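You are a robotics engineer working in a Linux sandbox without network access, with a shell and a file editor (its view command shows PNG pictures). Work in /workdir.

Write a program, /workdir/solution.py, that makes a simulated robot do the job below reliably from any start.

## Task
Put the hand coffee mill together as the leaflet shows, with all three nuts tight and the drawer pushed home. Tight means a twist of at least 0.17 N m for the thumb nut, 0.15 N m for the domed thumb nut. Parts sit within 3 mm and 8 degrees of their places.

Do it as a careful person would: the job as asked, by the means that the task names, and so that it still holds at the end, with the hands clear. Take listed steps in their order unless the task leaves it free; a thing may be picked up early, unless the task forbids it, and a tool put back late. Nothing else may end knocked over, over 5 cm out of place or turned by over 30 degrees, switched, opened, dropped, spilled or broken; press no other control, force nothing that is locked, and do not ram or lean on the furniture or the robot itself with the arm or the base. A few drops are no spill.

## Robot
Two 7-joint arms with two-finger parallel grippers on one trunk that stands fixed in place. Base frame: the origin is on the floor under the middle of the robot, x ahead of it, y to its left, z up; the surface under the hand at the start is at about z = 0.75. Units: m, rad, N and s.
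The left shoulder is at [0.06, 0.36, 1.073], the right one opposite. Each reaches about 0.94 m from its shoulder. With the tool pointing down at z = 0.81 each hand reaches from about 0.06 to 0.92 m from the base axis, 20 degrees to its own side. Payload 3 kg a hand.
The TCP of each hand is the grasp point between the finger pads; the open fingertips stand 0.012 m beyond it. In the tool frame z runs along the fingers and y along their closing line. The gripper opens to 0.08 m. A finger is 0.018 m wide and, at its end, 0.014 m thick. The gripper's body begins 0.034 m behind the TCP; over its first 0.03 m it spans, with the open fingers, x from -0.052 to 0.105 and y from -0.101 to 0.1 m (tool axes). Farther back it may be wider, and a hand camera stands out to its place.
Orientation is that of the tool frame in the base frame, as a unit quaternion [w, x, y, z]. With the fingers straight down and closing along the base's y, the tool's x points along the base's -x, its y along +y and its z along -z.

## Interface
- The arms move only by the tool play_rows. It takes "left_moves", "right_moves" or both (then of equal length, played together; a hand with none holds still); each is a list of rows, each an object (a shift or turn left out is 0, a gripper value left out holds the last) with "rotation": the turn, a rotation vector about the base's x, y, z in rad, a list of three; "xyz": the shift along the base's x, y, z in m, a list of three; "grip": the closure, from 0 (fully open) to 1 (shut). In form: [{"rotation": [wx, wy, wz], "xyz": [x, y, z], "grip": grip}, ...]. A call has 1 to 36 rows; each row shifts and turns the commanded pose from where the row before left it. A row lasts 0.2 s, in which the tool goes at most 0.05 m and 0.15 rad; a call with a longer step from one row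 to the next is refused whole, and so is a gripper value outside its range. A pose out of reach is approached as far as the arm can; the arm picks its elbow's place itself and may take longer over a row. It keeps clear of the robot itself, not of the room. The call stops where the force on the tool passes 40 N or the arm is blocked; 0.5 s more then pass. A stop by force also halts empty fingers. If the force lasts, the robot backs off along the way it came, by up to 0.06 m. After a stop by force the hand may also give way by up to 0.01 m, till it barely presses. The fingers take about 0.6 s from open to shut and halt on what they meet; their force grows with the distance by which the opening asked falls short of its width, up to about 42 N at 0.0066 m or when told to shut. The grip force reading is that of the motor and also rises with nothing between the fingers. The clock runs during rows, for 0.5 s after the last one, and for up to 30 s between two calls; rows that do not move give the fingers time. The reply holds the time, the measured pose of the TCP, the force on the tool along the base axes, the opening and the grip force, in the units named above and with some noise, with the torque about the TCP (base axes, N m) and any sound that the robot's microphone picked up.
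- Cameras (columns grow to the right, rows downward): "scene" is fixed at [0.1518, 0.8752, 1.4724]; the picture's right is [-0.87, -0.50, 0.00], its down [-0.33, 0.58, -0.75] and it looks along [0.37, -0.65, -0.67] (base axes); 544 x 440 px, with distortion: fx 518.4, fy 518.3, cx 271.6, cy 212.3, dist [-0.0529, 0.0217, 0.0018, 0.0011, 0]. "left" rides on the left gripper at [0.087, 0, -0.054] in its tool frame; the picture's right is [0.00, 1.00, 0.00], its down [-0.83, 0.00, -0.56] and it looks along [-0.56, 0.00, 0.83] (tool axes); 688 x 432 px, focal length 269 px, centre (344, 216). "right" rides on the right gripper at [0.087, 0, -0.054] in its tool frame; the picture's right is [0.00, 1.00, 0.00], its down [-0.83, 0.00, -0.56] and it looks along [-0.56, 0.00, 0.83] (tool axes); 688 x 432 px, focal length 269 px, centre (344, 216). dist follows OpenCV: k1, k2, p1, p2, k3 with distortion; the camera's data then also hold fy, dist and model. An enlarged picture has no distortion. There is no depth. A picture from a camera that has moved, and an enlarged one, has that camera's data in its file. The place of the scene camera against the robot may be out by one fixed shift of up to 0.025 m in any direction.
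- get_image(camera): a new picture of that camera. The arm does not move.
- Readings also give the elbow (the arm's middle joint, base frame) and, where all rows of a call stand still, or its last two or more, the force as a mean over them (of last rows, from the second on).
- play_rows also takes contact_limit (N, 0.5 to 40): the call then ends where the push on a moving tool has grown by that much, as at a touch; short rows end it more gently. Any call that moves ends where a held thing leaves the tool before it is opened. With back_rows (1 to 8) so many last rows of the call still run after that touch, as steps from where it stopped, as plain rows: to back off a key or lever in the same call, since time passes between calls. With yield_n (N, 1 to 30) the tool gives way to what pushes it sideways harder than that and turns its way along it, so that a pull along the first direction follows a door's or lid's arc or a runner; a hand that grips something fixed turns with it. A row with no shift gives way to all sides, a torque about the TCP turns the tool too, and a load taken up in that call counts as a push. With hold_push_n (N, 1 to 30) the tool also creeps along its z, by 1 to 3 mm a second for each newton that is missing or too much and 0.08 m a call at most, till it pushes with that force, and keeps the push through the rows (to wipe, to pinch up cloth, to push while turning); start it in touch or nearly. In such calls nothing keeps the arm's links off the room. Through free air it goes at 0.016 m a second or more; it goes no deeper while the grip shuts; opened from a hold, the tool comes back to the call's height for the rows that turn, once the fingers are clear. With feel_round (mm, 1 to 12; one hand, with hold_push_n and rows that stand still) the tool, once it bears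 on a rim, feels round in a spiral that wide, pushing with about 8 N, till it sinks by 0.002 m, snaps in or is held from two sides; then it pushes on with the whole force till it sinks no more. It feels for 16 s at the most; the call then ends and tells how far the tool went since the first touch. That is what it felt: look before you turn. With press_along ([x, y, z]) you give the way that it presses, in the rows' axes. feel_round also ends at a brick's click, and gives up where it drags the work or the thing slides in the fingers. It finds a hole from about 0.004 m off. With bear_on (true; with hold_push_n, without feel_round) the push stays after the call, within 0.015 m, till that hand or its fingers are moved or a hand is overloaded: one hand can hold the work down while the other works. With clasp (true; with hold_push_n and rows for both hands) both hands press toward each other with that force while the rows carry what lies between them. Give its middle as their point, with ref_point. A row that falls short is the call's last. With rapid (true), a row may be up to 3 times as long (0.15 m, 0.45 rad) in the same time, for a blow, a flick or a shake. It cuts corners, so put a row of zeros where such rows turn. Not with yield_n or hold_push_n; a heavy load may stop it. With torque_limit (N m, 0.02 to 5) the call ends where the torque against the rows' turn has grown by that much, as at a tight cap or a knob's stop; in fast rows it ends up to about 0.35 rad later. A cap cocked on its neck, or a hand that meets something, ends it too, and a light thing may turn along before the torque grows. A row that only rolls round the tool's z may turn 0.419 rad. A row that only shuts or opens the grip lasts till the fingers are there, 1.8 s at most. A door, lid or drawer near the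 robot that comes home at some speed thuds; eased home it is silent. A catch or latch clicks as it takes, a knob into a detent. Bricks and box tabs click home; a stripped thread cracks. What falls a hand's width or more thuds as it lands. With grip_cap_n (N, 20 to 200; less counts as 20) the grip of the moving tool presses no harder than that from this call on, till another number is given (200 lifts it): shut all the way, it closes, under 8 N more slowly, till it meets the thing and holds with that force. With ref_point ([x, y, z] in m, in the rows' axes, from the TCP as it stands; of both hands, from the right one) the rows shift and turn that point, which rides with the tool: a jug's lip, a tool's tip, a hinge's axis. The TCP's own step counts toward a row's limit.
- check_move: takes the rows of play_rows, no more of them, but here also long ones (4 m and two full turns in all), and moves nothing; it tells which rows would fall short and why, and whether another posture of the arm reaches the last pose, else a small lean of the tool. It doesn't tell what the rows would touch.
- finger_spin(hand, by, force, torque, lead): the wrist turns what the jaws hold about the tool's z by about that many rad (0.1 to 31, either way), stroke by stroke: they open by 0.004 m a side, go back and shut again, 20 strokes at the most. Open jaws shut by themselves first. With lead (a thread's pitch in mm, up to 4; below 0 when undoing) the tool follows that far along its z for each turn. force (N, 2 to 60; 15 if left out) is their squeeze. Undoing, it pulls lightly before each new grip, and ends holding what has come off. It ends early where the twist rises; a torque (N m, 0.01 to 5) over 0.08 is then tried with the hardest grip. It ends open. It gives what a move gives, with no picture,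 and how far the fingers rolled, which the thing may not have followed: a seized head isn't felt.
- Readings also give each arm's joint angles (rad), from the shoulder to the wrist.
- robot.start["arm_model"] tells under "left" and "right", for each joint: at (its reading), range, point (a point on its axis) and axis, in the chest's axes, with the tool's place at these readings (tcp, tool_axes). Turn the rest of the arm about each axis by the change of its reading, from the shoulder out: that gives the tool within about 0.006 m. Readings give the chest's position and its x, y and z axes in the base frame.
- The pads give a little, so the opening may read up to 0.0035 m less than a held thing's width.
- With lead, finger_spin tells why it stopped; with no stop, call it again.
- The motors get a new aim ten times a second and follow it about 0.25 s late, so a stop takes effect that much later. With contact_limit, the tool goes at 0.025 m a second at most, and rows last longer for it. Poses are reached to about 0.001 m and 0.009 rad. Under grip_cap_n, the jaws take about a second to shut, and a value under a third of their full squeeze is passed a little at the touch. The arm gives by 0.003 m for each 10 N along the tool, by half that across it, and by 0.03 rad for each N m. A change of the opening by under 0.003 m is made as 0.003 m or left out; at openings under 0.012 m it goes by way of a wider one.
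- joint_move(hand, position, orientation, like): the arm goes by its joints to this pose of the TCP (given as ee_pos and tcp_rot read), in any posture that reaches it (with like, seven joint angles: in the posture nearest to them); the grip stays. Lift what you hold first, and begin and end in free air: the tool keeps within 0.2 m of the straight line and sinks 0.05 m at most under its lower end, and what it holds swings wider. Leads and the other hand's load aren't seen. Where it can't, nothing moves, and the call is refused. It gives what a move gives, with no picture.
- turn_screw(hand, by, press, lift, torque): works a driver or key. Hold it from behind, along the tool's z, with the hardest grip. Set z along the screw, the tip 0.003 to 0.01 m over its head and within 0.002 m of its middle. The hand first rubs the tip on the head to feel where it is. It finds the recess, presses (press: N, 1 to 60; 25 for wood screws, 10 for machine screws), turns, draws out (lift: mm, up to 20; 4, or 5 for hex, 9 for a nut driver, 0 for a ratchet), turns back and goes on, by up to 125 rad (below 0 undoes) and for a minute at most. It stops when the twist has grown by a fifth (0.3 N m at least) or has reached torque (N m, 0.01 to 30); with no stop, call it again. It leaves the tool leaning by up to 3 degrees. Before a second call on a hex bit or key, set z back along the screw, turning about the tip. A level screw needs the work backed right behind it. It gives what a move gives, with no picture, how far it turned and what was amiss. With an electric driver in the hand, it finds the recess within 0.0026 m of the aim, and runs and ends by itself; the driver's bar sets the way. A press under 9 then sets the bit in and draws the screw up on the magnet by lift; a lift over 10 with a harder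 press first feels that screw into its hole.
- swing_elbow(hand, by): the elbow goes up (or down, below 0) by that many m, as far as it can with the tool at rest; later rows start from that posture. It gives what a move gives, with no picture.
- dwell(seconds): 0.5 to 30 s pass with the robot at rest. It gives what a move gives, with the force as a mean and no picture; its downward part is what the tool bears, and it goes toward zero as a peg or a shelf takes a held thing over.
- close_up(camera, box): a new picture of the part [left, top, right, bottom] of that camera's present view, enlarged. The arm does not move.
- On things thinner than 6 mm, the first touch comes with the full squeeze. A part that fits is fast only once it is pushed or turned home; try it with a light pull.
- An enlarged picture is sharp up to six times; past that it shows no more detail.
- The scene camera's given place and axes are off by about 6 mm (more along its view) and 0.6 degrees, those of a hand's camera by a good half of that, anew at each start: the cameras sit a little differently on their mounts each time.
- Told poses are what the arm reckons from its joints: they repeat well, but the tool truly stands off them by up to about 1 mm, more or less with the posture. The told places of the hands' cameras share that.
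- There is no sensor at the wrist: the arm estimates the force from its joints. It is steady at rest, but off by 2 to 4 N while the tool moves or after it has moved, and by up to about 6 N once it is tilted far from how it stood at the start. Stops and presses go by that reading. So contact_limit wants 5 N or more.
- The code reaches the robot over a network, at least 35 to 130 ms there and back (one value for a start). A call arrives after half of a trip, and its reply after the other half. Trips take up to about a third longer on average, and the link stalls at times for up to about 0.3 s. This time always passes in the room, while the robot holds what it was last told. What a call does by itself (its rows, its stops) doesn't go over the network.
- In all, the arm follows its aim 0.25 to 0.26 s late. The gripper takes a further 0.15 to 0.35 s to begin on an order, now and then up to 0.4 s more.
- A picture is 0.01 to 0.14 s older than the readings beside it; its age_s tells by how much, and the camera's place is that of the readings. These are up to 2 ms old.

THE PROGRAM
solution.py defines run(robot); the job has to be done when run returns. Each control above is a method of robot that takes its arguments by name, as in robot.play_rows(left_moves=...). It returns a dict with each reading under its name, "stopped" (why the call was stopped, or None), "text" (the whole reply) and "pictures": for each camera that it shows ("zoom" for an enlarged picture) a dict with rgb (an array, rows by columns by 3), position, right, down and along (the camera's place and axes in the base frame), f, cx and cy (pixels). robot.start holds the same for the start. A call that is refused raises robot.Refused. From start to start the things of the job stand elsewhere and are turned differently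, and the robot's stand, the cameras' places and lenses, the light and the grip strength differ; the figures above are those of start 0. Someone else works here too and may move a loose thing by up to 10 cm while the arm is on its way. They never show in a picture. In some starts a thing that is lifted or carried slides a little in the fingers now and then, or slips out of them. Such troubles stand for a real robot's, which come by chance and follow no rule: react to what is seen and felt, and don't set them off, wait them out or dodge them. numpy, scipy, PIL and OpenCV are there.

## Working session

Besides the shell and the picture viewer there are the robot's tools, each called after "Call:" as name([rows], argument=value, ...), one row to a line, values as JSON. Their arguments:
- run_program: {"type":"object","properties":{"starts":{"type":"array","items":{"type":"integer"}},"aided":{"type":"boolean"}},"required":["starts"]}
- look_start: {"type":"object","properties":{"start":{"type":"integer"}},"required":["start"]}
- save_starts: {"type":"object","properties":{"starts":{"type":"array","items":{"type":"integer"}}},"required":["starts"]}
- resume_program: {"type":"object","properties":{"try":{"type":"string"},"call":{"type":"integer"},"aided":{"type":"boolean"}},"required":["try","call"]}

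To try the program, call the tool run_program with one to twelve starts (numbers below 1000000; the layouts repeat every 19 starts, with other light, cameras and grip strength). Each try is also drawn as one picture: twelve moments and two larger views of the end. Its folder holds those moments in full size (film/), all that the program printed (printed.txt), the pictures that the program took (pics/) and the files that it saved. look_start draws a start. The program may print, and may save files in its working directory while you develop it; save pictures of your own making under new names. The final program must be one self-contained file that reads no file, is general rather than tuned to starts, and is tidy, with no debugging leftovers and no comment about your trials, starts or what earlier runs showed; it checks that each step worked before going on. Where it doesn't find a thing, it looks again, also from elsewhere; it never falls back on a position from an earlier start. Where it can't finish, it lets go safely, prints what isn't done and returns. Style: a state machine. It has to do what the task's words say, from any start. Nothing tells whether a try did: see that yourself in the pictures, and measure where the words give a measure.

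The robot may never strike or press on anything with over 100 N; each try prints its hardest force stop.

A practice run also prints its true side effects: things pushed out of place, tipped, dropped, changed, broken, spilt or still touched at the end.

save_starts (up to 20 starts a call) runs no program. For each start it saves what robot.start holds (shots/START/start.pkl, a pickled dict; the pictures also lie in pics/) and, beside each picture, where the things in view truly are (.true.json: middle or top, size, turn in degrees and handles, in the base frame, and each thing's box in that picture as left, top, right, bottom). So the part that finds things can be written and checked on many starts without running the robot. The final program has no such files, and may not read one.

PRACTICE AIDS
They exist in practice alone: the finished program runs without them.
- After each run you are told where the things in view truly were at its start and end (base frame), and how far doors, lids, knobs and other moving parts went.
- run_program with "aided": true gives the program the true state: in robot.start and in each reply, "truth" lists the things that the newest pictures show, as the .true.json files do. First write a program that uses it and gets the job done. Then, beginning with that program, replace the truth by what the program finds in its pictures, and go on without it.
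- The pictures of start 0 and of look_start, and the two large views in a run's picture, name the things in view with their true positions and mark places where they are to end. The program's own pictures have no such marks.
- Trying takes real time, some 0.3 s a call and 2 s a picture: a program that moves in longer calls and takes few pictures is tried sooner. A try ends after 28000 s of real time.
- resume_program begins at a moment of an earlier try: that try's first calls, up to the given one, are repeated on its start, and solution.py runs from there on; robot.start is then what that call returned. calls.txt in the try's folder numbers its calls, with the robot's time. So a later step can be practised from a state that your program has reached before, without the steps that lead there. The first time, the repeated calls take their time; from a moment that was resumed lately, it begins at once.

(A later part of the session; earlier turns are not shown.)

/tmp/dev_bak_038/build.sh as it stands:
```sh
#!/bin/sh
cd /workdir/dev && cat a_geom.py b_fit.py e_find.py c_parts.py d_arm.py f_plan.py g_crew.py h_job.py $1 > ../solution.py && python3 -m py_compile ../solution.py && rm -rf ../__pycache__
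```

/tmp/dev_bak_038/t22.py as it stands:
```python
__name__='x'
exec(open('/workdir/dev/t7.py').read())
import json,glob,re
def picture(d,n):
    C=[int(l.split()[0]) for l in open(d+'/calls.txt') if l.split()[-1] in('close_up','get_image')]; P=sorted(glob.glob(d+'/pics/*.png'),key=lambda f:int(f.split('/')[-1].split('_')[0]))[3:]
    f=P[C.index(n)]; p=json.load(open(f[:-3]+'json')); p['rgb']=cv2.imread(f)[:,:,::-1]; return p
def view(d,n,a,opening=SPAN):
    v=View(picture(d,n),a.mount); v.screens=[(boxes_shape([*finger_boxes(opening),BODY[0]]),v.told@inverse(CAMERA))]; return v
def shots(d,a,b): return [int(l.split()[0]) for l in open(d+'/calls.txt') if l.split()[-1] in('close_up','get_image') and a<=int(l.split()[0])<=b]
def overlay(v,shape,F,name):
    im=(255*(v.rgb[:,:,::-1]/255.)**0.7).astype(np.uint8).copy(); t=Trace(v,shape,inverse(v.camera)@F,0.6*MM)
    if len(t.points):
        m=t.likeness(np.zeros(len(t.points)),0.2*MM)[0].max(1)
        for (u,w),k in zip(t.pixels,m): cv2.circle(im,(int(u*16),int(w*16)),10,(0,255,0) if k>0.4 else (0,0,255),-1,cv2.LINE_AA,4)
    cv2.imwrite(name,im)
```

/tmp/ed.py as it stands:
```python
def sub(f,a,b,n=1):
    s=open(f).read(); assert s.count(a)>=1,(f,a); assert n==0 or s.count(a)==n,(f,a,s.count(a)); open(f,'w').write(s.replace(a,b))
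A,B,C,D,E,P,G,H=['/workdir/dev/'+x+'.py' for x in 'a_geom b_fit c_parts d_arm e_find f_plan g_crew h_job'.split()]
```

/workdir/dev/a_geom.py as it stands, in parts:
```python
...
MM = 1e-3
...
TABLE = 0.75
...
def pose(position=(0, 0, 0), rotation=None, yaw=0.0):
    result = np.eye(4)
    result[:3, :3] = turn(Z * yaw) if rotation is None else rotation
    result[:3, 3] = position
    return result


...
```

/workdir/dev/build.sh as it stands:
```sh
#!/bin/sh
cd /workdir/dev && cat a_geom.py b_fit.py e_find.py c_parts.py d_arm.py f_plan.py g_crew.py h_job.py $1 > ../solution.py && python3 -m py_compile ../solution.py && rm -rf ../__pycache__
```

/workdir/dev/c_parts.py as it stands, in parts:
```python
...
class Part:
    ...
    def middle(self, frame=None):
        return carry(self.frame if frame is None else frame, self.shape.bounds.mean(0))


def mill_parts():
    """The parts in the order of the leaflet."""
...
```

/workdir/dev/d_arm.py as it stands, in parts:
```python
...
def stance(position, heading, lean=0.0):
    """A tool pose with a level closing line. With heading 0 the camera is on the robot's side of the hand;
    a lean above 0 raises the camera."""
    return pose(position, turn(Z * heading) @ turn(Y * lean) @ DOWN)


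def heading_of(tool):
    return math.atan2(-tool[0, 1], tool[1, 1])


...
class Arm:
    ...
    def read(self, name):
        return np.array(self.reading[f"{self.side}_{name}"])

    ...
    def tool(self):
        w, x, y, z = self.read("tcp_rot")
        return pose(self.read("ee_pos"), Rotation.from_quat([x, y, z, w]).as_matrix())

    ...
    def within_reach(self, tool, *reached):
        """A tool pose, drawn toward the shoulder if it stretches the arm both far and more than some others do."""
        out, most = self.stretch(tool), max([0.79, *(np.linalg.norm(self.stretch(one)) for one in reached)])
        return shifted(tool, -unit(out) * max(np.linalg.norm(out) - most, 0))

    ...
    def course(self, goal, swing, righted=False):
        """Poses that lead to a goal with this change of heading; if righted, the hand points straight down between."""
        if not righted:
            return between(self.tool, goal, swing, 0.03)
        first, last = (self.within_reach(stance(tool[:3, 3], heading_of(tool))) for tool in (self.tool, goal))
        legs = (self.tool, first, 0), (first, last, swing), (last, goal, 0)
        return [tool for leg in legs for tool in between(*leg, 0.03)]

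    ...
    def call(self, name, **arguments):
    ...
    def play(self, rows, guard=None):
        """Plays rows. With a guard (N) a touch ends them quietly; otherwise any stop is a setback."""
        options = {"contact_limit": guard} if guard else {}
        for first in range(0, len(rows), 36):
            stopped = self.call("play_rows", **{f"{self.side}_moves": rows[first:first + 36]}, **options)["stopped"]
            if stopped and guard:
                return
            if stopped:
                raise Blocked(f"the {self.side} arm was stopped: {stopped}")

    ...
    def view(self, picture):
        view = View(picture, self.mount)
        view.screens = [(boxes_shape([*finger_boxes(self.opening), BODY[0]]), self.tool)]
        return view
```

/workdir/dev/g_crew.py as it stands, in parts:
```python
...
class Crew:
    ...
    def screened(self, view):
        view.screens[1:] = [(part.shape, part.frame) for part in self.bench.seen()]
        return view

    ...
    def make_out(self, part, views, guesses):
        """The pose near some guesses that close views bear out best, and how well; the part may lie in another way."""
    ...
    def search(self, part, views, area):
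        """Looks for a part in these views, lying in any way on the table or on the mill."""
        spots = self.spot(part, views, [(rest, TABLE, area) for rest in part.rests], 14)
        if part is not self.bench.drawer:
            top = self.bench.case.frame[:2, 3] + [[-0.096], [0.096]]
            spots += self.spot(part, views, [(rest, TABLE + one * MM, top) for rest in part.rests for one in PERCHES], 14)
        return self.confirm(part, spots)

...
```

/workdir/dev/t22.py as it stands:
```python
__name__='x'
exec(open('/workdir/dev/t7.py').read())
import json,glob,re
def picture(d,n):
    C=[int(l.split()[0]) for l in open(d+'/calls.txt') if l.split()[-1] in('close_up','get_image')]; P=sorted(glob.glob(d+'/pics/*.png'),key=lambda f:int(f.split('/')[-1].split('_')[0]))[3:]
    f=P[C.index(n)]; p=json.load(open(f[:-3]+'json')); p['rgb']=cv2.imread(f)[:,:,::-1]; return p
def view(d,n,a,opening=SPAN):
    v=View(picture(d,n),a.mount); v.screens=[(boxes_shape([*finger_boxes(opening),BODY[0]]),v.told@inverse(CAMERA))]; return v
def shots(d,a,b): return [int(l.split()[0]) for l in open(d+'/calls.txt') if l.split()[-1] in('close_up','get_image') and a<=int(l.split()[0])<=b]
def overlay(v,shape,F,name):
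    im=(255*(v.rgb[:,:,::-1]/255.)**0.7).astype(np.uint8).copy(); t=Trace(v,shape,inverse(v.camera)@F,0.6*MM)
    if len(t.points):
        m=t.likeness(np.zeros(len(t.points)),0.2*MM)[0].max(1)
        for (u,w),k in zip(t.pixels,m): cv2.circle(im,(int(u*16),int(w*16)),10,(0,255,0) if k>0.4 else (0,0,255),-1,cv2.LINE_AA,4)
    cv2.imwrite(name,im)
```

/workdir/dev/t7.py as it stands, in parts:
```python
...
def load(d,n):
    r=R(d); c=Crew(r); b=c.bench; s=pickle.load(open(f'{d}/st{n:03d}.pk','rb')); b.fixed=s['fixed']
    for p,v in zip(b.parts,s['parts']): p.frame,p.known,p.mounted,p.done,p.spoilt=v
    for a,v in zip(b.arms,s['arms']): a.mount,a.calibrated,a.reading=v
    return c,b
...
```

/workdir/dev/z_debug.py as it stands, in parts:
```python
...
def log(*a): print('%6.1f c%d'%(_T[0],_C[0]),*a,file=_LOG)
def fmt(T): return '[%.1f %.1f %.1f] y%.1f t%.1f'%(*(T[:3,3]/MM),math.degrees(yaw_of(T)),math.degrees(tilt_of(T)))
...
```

```bash
cd /workdir && python3 - <<'E'
exec(open('/tmp/ed.py').read())
sub(D,'''        first, last = (self.within_reach(stance(tool[:3, 3], heading_of(tool))) for tool in (self.tool, goal))
        legs = (self.tool, first, 0), (first, last, swing), (last, goal, 0)''','''        here, there = (self.within_reach(stance(tool[:3, 3], heading_of(tool))) for tool in (self.tool, goal))
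        legs = (self.tool, here, 0), (here, there, swing), (there, goal, 0)''')
sub(D,'''        for first in range(0, len(rows), 36):
            stopped = self.call("play_rows", **{f"{self.side}_moves": rows[first:first + 36]}, **options)["stopped"]''','''        for i in range(0, len(rows), 36):
            stopped = self.call("play_rows", **{f"{self.side}_moves": rows[i:i + 36]}, **options)["stopped"]''')
E
sed -n 160,180p dev/d_arm.py; sed -n 250,265p dev/d_arm.py
cat > dev/t34.py <<'E'
exec(open('/workdir/dev/t22.py').read())
for a in sys.argv[1:]:
    d,n=a.split(':'); d='runs/'+d; n=int(n)
    l=[l for l in open(d+'/log.txt') if ' c%d '%n in l and 'make_out' in l][0]
    name=re.search(r'make_out d\d+ (.*) met',l)[1]; g=np.array(re.search(r'\[(.*?)\]',l)[1].split(),float)*MM
    st=max(k for k in (int(f[-6:-3]) for f in glob.glob(d+'/st[0-9]*.pk')) if k<=n)
    c,b=load(d,st); p=next(p for p in b.parts if p.name==name); p.known=False
    best=None
    for arm in b.arms:
        if not arm.calibrated: continue
        V=[c.screened(view(d,k,arm)) for k in shots(d,n-8,n)][-2:]
        t0=time.time(); f,m=c.make_out(p,V,[pose((*g[:2],TABLE))])
        if best is None or m>best[1]: best=f,m,time.time()-t0
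    print(a,name,'old',l.split('met')[1][:5],l.split('->')[1].strip(),'| new %.2f'%best[1],fmt(best[0]),'%.1fs'%best[2])
E
OMP_NUM_THREADS=1 python3 dev/t34.py 038_start99:{200,240,244,317,183} 037_start89:433 031_start89:{545,573} 038_start101:{142,307,315,182,515} 038_start94:{76,99} 031_start92:{593,752} 031_start84:471
```

```text
    def aloft(self, tool):
        """A tool pose brought to the height of the shoulder, at an easy distance from it."""
        out = (tool[:3, 3] - self.pivots[0]) * (1, 1, 0)
        return pose(self.pivots[0] + unit(out) * np.clip(np.linalg.norm(out), 0.42, 0.55) + Z * 0.04, tool[:3, :3])

    def course(self, goal, swing, righted=False):
        """Poses that lead to a goal with this change of heading; if righted, the hand points straight down between."""
        if not righted:
            return between(self.tool, goal, swing, 0.03)
        here, there = (self.within_reach(stance(tool[:3, 3], heading_of(tool))) for tool in (self.tool, goal))
        legs = (self.tool, here, 0), (here, there, swing), (there, goal, 0)
        return [tool for leg in legs for tool in between(*leg, 0.03)]

    def slack(self, joints):
        """How far the joints are from their limits, and the elbow from being straight."""
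        return min((joints - self.limits[:, 0]).min(), (self.limits[:, 1] - joints).min(), joints[3] - 0.5)

    def droop(self, joints):
        """By what angle the elbow has swung from its highest place round the line from shoulder to wrist."""
        shoulder, elbow, wrist = self.links(joints)[1][[0, 3, 4]]
            raise Dropped("the part slipped out of the fingers")
        return reply

    def play(self, rows, guard=None):
        """Plays rows. With a guard (N) a touch ends them quietly; otherwise any stop is a setback."""
        options = {"contact_limit": guard} if guard else {}
        for i in range(0, len(rows), 36):
            stopped = self.call("play_rows", **{f"{self.side}_moves": rows[i:i + 36]}, **options)["stopped"]
            if stopped and guard:
                return
            if stopped:
                raise Blocked(f"the {self.side} arm was stopped: {stopped}")

    def follow(self, poses, opening=None, guard=None):
        poses = [self.tool, *poses]
        rows = [{"xyz": (b[:3, 3] - a[:3, 3]).tolist(), "rotation": turn_between(a, b).tolist()}
038_start99:200 first thumb nut old  0.34 [815.7 126.8 767.2] y-151.3 t177.4 | new 0.70 [808.6 134.3 754.7] yaw 8.7 tilt 48.95 0.7s
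038_start99:240 first thumb nut old  0.36 [815.1 127.7 750.1] y1.8 t24.0 | new 0.70 [808.5 134.1 754.7] yaw 8.6 tilt 48.98 0.7s
038_start99:244 first thumb nut old  0.35 [816.4 126.7 766.4] y-166.3 t177.4 | new 0.67 [808.8 134.2 754.1] yaw 8.7 tilt 48.88 0.7s
038_start99:317 first thumb nut old  0.67 [808.7 134.4 754.6] y8.7 t48.9 | new 0.67 [808.7 134.4 754.6] yaw 8.7 tilt 48.89 0.7s
038_start99:183 first thumb nut old  0.38 [733.5 211.4 761.8] y-75.4 t101.6 | new 0.00 [724.8 215.8 755.4] yaw 177.7 tilt 55.00 1.1s
037_start89:433 domed nut old  0.00 [822.1 -82.2 763.4] y-143.9 t178.9 | new 0.60 [822.1 -82.0 749.8] yaw 0.0 tilt 0.47 1.3s
031_start89:545 crank old  0.65 [404.8 209.0 763.4] y-82.5 t161.4 | new 0.22 [404.6 206.3 753.7] yaw 2.2 tilt 16.98 3.2s
031_start89:573 crank old  0.64 [404.8 209.0 763.0] y-82.6 t161.5 | new 0.15 [397.2 221.1 764.4] yaw -77.3 tilt 84.09 3.2s
038_start101:142 ring burr old  0.72 [617.4 351.2 774.1] y65.0 t89.9 | new 0.72 [617.4 351.2 774.1] yaw 65.0 tilt 89.88 8.6s
038_start101:307 ring burr old  0.75 [617.4 350.9 773.7] y-115.0 t90.0 | new 0.75 [617.4 350.9 773.7] yaw -115.0 tilt 90.05 8.5s
038_start101:315 ring burr old  0.69 [588.6 352.6 773.4] y90.5 t90.0 | new 0.69 [588.6 352.6 773.4] yaw 90.5 tilt 90.03 8.3s
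038_start101:182 second thumb nut old  0.59 [396.5 319.0 770.5] y-165.7 t179.7 | new 0.59 [396.5 319.0 770.5] yaw -165.7 tilt 179.71 1.4s
038_start101:515 second thumb nut old  0.36 [616.0 648.8 752.9] y120.2 t59.6 | new 0.34 [614.9 650.3 753.3] yaw 124.3 tilt 59.44 1.4s
038_start94:76 spindle old  0.61 [499.5 385.9 768.1] y-1.8 t97.6 | new 0.24 [502.1 413.0 751.8] yaw 0.6 tilt 15.81 1.5s
038_start94:99 spindle old  0.55 [432.8 439.4 767.9] y-24.7 t97.6 | new 0.21 [440.6 453.0 749.2] yaw 6.9 tilt 23.93 1.4s
031_start92:593 drawer old  0.68 [615.0 179.3 755.4] y-2.5 t7.0 | new 0.37 [619.8 280.9 752.2] yaw 177.4 tilt 4.23 2.3s
031_start92:752 drawer old  0.66 [621.9 346.8 804.8] y-3.6 t173.1 | new 0.35 [546.2 406.8 811.2] yaw -95.6 tilt 88.93 3.0s
031_start84:471 domed nut old  0.59 [529.4 368.4 750.0] y-28.7 t1.1 | new 0.59 [529.4 368.4 750.1] yaw -14.3 tilt 1.04 1.3s
```

```bash
cd /workdir && python3 - <<'E'
exec(open('/tmp/ed.py').read())
sub('dev/t34.py',"    best=None\n","""    best=None
    T=load(d,min(k for k in (int(f[-6:-3]) for f in glob.glob(d+'/st[0-9]*.pk')) if k>=n))[1].parts[b.parts.index(p)].frame
    if len(a)%1==0 and T is not None and p.name in('crank','spindle','drawer'): g=p.middle(T)-p.middle(np.eye(4))+(.008,-.006,0)
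""")
E
OMP_NUM_THREADS=1 python3 dev/t34.py 031_start89:{545,573} 038_start94:{76,99} 031_start92:{593,752}
```

```text
031_start89:545 crank old  0.65 [404.8 209.0 763.4] y-82.5 t161.4 | new 0.65 [404.8 209.0 763.4] yaw -82.5 tilt 161.43 1.6s
031_start89:573 crank old  0.64 [404.8 209.0 763.0] y-82.6 t161.5 | new 0.64 [404.8 209.0 763.0] yaw -82.6 tilt 161.46 1.6s
038_start94:76 spindle old  0.61 [499.5 385.9 768.1] y-1.8 t97.6 | new 0.61 [499.5 385.9 768.1] yaw -1.8 tilt 97.60 1.5s
038_start94:99 spindle old  0.55 [432.8 439.4 767.9] y-24.7 t97.6 | new 0.55 [432.8 439.4 767.9] yaw -24.1 tilt 97.61 1.5s
031_start92:593 drawer old  0.68 [615.0 179.3 755.4] y-2.5 t7.0 | new 0.64 [612.8 182.9 759.3] yaw -2.2 tilt 8.00 2.2s
031_start92:752 drawer old  0.66 [621.9 346.8 804.8] y-3.6 t173.1 | new 0.64 [614.6 238.6 791.9] yaw 176.3 tilt 172.74 2.0s
```

```bash
cd /workdir && cat dev/t9.py dev/t23.py; (OMP_NUM_THREADS=1 timeout 560 python3 dev/t9.py 0 1 2 3 4 5 6 7 8 > /tmp/t9a.txt 2>&1 & OMP_NUM_THREADS=1 timeout 560 python3 dev/t9.py 9 10 11 12 13 14 15 16 17 18 > /tmp/t9b.txt 2>&1; wait); cat /tmp/t9a.txt /tmp/t9b.txt | cut -c1-200
```

```text
__name__='x'; exec(open('/workdir/dev/mock.py').read())
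SETBACKS_A_STEP=1
_s=Arm.swing_to
def sw(a,t):
    import sys
    if sys._getframe(2).f_locals.get('hold'): print('  JM with load',sys._getframe(2).f_locals['hold'].part.name,a.side)
    _s(a,t)
Arm.swing_to=sw
_p=Job.plan
def plan(j):
    r=_p(j)
    if r is State.GRASP and not j.move.fitting: print('   ',j.step.name,':',j.move.hold.arm.side,j.move.hold.part.name,fmt(j.move.hold.part.frame)[:-10],'->',fmt(j.move.goal)[:-10])
    return r
Job.plan=plan
for k in map(int,sys.argv[1:]):
    try: dry(k)
    except AssertionError as e: print('ASSERT',k,e)

__name__='x'; exec(open('/workdir/dev/mock.py').read().replace("t0=time.time(); j.run(); print(","return j,m\n    print("))
SETBACKS_A_STEP=5; MOVES_A_STEP=9
import io,contextlib
def trial(k,idx,r,seed):
    j,m=dry(k); b=j.bench; part=b.parts[idx]; rng=np.random.default_rng(seed)
    j.surveyed=j.measured=True; b.left.calibrated=b.right.calibrated=True
    b.case.frame=pose((.6,.28,TABLE),yaw=math.radians(-165)); b.case.done=True
    for p in b.parts[1:idx]: p.frame,p.mounted,p.done=b.home(p),True,True
    for p in b.parts[idx+1:]: p.frame,p.known=None,False
    a=rng.uniform(1.6,4.7); part.frame=pose(b.case.frame[:3,3]+rng.uniform(.16,.24)*level(a),yaw=rng.uniform(0,6.3))@part.rests[r].frame
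    log=[]; _p=j.plan
    def plan():
        if part.mounted: return State.END
        s=_p()
        if s is State.SHOVE: log.append('shove'); j.move=None
        if s is State.GRASP: log.append('%s%s t%.0f'%(j.move.hold.arm.side[0],'' if j.move.hold.part is part else j.move.hold.part.name,math.degrees(tilt_of(part.frame)))+(' fit' if j.move.fitting else ''))
        return s
    def find():
        if j.move and j.move.hold.part is part:
            R=toppled(part.shape,part.frame[:3,:3],j.move.hold.arm.tool[:3,1])
            if R is not None:
                f=pose(rotation=R); part.frame=shifted(f,[*(part.middle()-part.middle(f))[:2],TABLE-lowest(part.shape,f)])
        part.known=True; return State.PLAN
    j.plan,j.find=plan,find; j.leave=lambda:State.END
    with contextlib.redirect_stdout(io.StringIO()) as o: t0=time.time(); j.run()
    return ('ok ' if part.mounted else 'FAIL ')+' > '.join(log)+' %.0fs'%(time.time()-t0)+''.join(l for l in o.getvalue().split('\n') if l.startswith(part.name) and 'no hand' not in l)[:90]
for a in sys.argv[1:]:
    idx,r=map(int,a.split(':')); p=mill_parts()[idx]; rest=p.rests[r]
    if 1:
        if r: print(p.name,rest.up.round(2),'|',' || '.join(trial(0,idx,r,s) for s in range(3)),flush=True)
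    case : left case [622.0 269.0 750.0] yaw -2.0 -> [592.0 269.0 750.0] yaw -2.0
    spindle : left domed nut [756.0 195.0 750.0] yaw 28.0 -> [460.0 540.0 750.0] yaw 28.0
    ring burr : left ring burr [444.0 287.0 750.0] yaw -62.0 -> [640.0 60.0 750.0] yaw -62.0
The mill is put together.
== 0: 813 s, 197 calls, 135 pics, 0 jm, 8 se, cpu 35 {'views left': 4, ('things', 'domed nut', 'TIGHTEN', 'left'): 0, 'views right': 4}
    case : left case [762.0 296.0 750.0] yaw -173.0 -> [732.0 296.0 750.0] yaw -158.0
The mill is put together.
== 1: 759 s, 164 calls, 111 pics, 0 jm, 4 se, cpu 24 {'views left': 4, ('things', 'ring burr', 'SEAT', 'left'): 1, ('things', 'domed nut', 'TIGHTEN', 'left'): 0}
    drawer : right drawer [812.4 -92.6 750.0] yaw -55.0 -> [463.4 -45.6 750.0] yaw -55.0
The mill is put together.
== 2: 845 s, 175 calls, 115 pics, 2 jm, 5 se, cpu 17 {'views left': 4, ('things', 'ring burr', 'SEAT', 'left'): 1, ('things', 'domed nut', 'TIGHTEN', 'left'): 0, 'views right': 4}
    case : left case [664.0 262.0 750.0] yaw -85.0 -> [634.0 232.0 750.0] yaw -55.0
The mill is put together.
== 3: 826 s, 177 calls, 130 pics, 1 jm, 5 se, cpu 43 {'views left': 4, ('things', 'ring burr', 'SEAT', 'left'): 1, ('things', 'domed nut', 'TIGHTEN', 'left'): 0, 'views right': 4}
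    case : left case [695.0 293.0 750.0] yaw 57.0 -> [665.0 263.0 750.0] yaw -3.0
The mill is put together.
== 4: 786 s, 174 calls, 127 pics, 0 jm, 5 se, cpu 30 {'views left': 4, ('things', 'ring burr', 'SEAT', 'left'): 1, ('things', 'domed nut', 'TIGHTEN', 'left'): 0, 'views right': 4}
    case : left case [617.0 328.0 750.0] yaw 152.0 -> [587.0 328.0 750.0] yaw -178.0
    crank : left crank [614.4 -48.4 750.0] yaw 22.0 -> [339.4 -56.4 750.0] yaw 22.0
The mill is put together.
== 5: 794 s, 175 calls, 118 pics, 1 jm, 2 se, cpu 25 {'views left': 4, ('things', 'ring burr', 'SEAT', 'left'): 1, ('things', 'domed nut', 'TIGHTEN', 'left'): 0}
    case : left case [637.0 263.0 750.0] yaw 174.0 -> [637.0 263.0 750.0] yaw -171.0
    drawer : left drawer [318.5 141.7 750.0] yaw -57.0 -> [404.3 122.5 750.0] yaw 33.0
The mill is put together.
== 6: 793 s, 179 calls, 118 pics, 0 jm, 7 se, cpu 28 {'views left': 4, ('things', 'ring burr', 'SEAT', 'left'): 1, ('things', 'domed nut', 'TIGHTEN', 'left'): 0}
    case : left second thumb nut [532.0 359.0 750.0] yaw 137.0 -> [380.0 460.0 750.0] yaw 107.0
    case : left case [664.0 305.0 750.0] yaw -91.0 -> [574.0 305.0 750.0] yaw -46.0
    crank : left crank [559.5 148.4 750.0] yaw 14.0 -> [337.5 169.4 750.0] yaw 14.0
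The mill is put together.
== 7: 881 s, 197 calls, 138 pics, 1 jm, 5 se, cpu 93 {'views left': 4, ('things', 'ring burr', 'SEAT', 'left'): 1, ('things', 'domed nut', 'TIGHTEN', 'left'): 0, 'views right': 4}
    case : left case [653.0 280.0 750.0] yaw -175.0 -> [623.0 280.0 750.0] yaw -160.0
    spindle : left domed nut [528.0 368.0 750.0] yaw -127.0 -> [380.0 -60.0 750.0] yaw -127.0
    drawer : left drawer [537.3 6.7 750.0] yaw -49.0 -> [436.1 51.5 750.0] yaw -79.0
The mill is put together.
== 8: 843 s, 189 calls, 122 pics, 0 jm, 5 se, cpu 35 {'views left': 4, ('things', 'ring burr', 'SEAT', 'left'): 1, ('things', 'domed nut', 'TIGHTEN', 'left'): 0}
    case : left case [723.0 198.0 750.0] yaw 180.0 -> [693.0 228.0 750.0] yaw -150.0
The mill is put together.
== 9: 843 s, 164 calls, 111 pics, 0 jm, 3 se, cpu 30 {'views left': 4, ('things', 'ring burr', 'SEAT', 'left'): 1, ('things', 'domed nut', 'TIGHTEN', 'left'): 0}
    case : left case [477.0 320.0 750.0] yaw 66.0 -> [477.0 320.0 750.0] yaw 21.0
The mill is put together.
== 10: 797 s, 173 calls, 127 pics, 0 jm, 5 se, cpu 26 {'views left': 4, ('things', 'ring burr', 'SEAT', 'left'): 1, ('things', 'domed nut', 'TIGHTEN', 'left'): 0, 'views right': 4}
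The mill is put together.
== 11: 800 s, 168 calls, 129 pics, 0 jm, 8 se, cpu 17 {'views left': 4, ('things', 'ring burr', 'SEAT', 'left'): 1, ('arm', 'domed nut', 'TIGHTEN', 'left'): 13, ('things', 'domed nut', 'TIGHTEN', 'lef
    case : left case [674.0 265.0 750.0] yaw -91.0 -> [674.0 295.0 750.0] yaw -16.0
    crank : left crank [605.6 148.6 750.0] yaw -174.0 -> [483.5 144.6 750.0] yaw -174.0
The mill is put together.
== 12: 807 s, 187 calls, 131 pics, 0 jm, 8 se, cpu 37 {'views left': 4, ('things', 'ring burr', 'SEAT', 'left'): 1, ('things', 'domed nut', 'TIGHTEN', 'left'): 0, 'views right': 4}
    case : left case [662.0 209.0 750.0] yaw -88.0 -> [662.0 209.0 750.0] yaw -58.0
The mill is put together.
== 13: 888 s, 177 calls, 130 pics, 0 jm, 8 se, cpu 29 {'views left': 4, ('things', 'ring burr', 'SEAT', 'left'): 1, 'views right': 4, ('things', 'domed nut', 'TIGHTEN', 'left'): 0}
    case : left case [663.0 360.0 750.0] yaw -90.0 -> [663.0 360.0 750.0] yaw -30.0
The mill is put together.
== 14: 792 s, 171 calls, 123 pics, 1 jm, 4 se, cpu 33 {'views left': 4, ('things', 'ring burr', 'SEAT', 'left'): 1, ('things', 'domed nut', 'TIGHTEN', 'left'): 0}
    case : left case [500.0 75.0 750.0] yaw 10.0 -> [500.0 75.0 750.0] yaw -35.0
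    drawer : left drawer [760.8 58.8 750.0] yaw -156.0 -> [655.5 224.7 750.0] yaw -96.0
The mill is put together.
== 15: 809 s, 194 calls, 134 pics, 4 jm, 5 se, cpu 28 {'views left': 4, ('things', 'ring burr', 'SEAT', 'left'): 1, ('things', 'domed nut', 'TIGHTEN', 'left'): 0, 'views right': 4}
    case : left case [653.0 303.0 750.0] yaw 76.0 -> [623.0 303.0 750.0] yaw 1.0
    crank : left crank [489.3 301.6 750.0] yaw 109.0 -> [391.6 397.0 750.0] yaw 79.0
The mill is put together.
== 16: 801 s, 185 calls, 131 pics, 1 jm, 5 se, cpu 35 {'views left': 4, ('things', 'ring burr', 'SEAT', 'left'): 1, ('things', 'domed nut', 'TIGHTEN', 'left'): 0, 'views right': 4}
    case : left case [660.0 402.0 750.0] yaw -85.0 -> [600.0 372.0 750.0] yaw -55.0
The mill is put together.
== 17: 830 s, 175 calls, 130 pics, 1 jm, 3 se, cpu 30 {'views left': 4, ('things', 'ring burr', 'SEAT', 'left'): 1, ('things', 'domed nut', 'TIGHTEN', 'left'): 0, 'views right': 4}
    case : left case [696.0 193.0 750.0] yaw 180.0 -> [696.0 193.0 750.0] yaw -165.0
    crank : right crank [798.8 -5.7 750.0] yaw -61.0 -> [438.8 158.3 750.0] yaw -61.0
    drawer : left drawer [581.8 -48.9 750.0] yaw -48.0 -> [506.8 -49.9 750.0] yaw -48.0
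The mill is put together.
== 18: 858 s, 196 calls, 126 pics, 0 jm, 8 se, cpu 43 {'views left': 4, ('things', 'ring burr', 'SEAT', 'left'): 1, 'views right': 4, ('things', 'domed nut', 'TIGHTEN', 'left'): 0}
```

```bash
cd /workdir && sh dev/build.sh z_debug.py && python3 - <<'E'
__name__='x'; exec(open('/workdir/dev/off.py').read())
for i,p in enumerate(mill_parts()):
    if i: print(i,p.name,[r.up.round(2).tolist() for r in p.rests])
E
(OMP_NUM_THREADS=1 nohup python3 dev/t23.py 1:1 2:1 2:2 2:3 2:4 4:1 4:2 4:3 8:1 8:2 6:1 > /tmp/t23a.txt 2>&1 &) ; sleep 1
```

```text
1 spindle [[0.0, 0.0, 1.0], [0.99, 0.0, -0.13], [0.0, -0.0, -1.0]]
2 ring burr [[0.0, 0.0, 1.0], [-0.0, -0.0, -1.0], [-0.42, 0.91, -0.0], [-0.42, -0.91, -0.0], [-0.09, -1.0, -0.0], [0.8, -0.37, 0.48], [0.8, 0.37, 0.48], [0.86, -0.0, 0.51], [0.7, -0.49, -0.52], [0.7, 0.49, -0.52]]
3 hopper [[0.0, 0.0, 1.0], [0.0, 0.0, -1.0], [0.22, -0.34, -0.91], [0.22, 0.34, -0.91], [-0.4, -0.07, -0.91], [-0.24, -0.95, 0.18], [0.24, -0.95, 0.18], [0.48, -0.75, -0.46], [0.48, 0.75, -0.46]]
4 first thumb nut [[0.0, 0.0, 1.0], [0.0, -0.0, -1.0], [0.0, 0.81, 0.59], [-0.76, 0.65, 0.0]]
5 second thumb nut [[0.0, 0.0, 1.0], [0.0, -0.0, -1.0], [0.0, 0.81, 0.59], [-0.76, 0.65, 0.0]]
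6 collar [[0.0, 0.0, 1.0], [0.82, -0.57, -0.0]]
7 crank [[0.0, 0.0, 1.0], [-0.06, -0.93, 0.36], [-0.06, 0.93, 0.36], [0.03, -1.0, -0.0], [0.03, 1.0, 0.0], [0.29, -0.0, -0.96], [0.22, -0.66, -0.71], [0.22, 0.66, -0.71]]
8 domed nut [[0.0, 0.0, 1.0], [-0.07, -0.02, -1.0], [-0.54, 0.84, -0.0]]
9 drawer [[0.0, 0.0, 1.0], [-0.0, -0.05, -1.0], [1.0, -0.04, -0.0], [-1.0, -0.04, 0.0], [-0.0, -1.0, 0.0], [0.45, 0.89, 0.0], [-0.45, 0.89, 0.0]]
```

Call:
run_program(starts=[99,101])

```text
start 99: the program ran to its end; ended at 770 s after 366 calls; force stops 0; side effects: none; picture: runs/039_start99/film.png
truly, at the start (base frame, m): mill case middle [0.695, 0.292, 0.802], turned 57.0 degrees; burr spindle middle [0.626, 0.599, 0.808], turned 93.0 degrees; ring burr middle [0.5, 0.31, 0.765], turned -161.0 degrees; hopper middle [0.429, 0.484, 0.777], turned 103.0 degrees; thrust collar middle [0.529, 0.22, 0.754], turned -83.0 degrees; crank middle [0.621, 0.076, 0.769], turned 99.0 degrees; grounds drawer middle [0.472, 0.026, 0.771], turned 129.0 degrees; thumb nut middle [0.775, 0.089, 0.759], turned -76.0 degrees; thumb nut middle [0.725, 0.097, 0.759], turned 93.0 degrees; domed thumb nut middle [0.464, 0.207, 0.76], turned -128.0 degrees; vanilla syrup middle [0.628, -0.165, 0.816], turned -84.0 degrees; mint syrup middle [0.558, -0.24, 0.816], turned -87.0 degrees; cherry syrup middle [0.718, -0.245, 0.816], turned -98.0 degrees
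truly, at the end (base frame, m): mill case middle [0.662, 0.257, 0.802], turned -1.0 degrees; burr spindle middle [0.665, 0.365, 0.797], turned 81.0 degrees; ring burr middle [0.5, 0.31, 0.765], turned -161.0 degrees; hopper middle [0.429, 0.484, 0.777], turned 103.0 degrees; thrust collar middle [0.529, 0.22, 0.754], turned -83.0 degrees; crank middle [0.621, 0.076, 0.769], turned 99.0 degrees; grounds drawer middle [0.472, 0.026, 0.771], turned 129.0 degrees; thumb nut middle [0.775, 0.089, 0.759], turned -76.0 degrees; thumb nut middle [0.725, 0.097, 0.759], turned 93.0 degrees; domed thumb nut middle [0.464, 0.207, 0.76], turned -128.0 degrees
spindle: the part slipped out of the fingers
spindle: the spindle will not go in
spindle: the part slipped out of the fingers
spindle: the spindle is nowhere to be seen
spindle: the spindle is nowhere to be seen
spindle: the spindle is nowhere to be seen
spindle: the spindle is nowhere to be seen
spindle: the spindle is nowhere to be seen
Not done: spindle, ring burr, hopper, first thumb nut, second thumb nut, collar, crank, domed nut, drawer.

start 101: the program ran to its end; ended at 1038 s after 598 calls; force stops 0; side effects: none; picture: runs/039_start101/film.png
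truly, at the start (base frame, m): mill case middle [0.637, 0.263, 0.802], turned 174.0 degrees; burr spindle middle [0.763, 0.351, 0.808], turned 81.0 degrees; ring burr middle [0.601, 0.442, 0.765], turned 147.0 degrees; hopper middle [0.658, 0.597, 0.777], turned 120.0 degrees; thrust collar middle [0.51, 0.36, 0.754], turned 87.0 degrees; crank middle [0.706, 0.038, 0.769], turned 77.0 degrees; grounds drawer middle [0.356, 0.166, 0.771], turned -57.0 degrees; thumb nut middle [0.427, 0.376, 0.759], turned 166.0 degrees; thumb nut middle [0.593, 0.109, 0.759], turned 106.0 degrees; domed thumb nut middle [0.483, 0.093, 0.76], turned -20.0 degrees; vanilla syrup middle [0.628, -0.165, 0.816], turned -84.0 degrees; mint syrup middle [0.558, -0.24, 0.816], turned -87.0 degrees
truly, at the end (base frame, m): mill case middle [0.641, 0.264, 0.802], turned -170.0 degrees; burr spindle middle [0.641, 0.264, 0.862], turned -86.0 degrees; ring burr middle [0.642, 0.264, 0.832], turned 10.0 degrees; hopper middle [0.641, 0.264, 0.864], turned 55.0 degrees; thrust collar middle [0.641, 0.264, 0.895], turned -25.0 degrees; crank middle [0.597, 0.256, 0.918], turned -170.0 degrees; grounds drawer middle [0.638, 0.283, 0.783], turned -170.0 degrees; thumb nut middle [0.688, 0.331, 0.85], turned 130.0 degrees; thumb nut middle [0.594, 0.197, 0.85], turned -66.0 degrees; domed thumb nut middle [0.64, 0.264, 0.919], turned 117.0 degrees
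crank: the part slipped out of the fingers
crank: the part slipped out of the fingers
The mill is put together.
```

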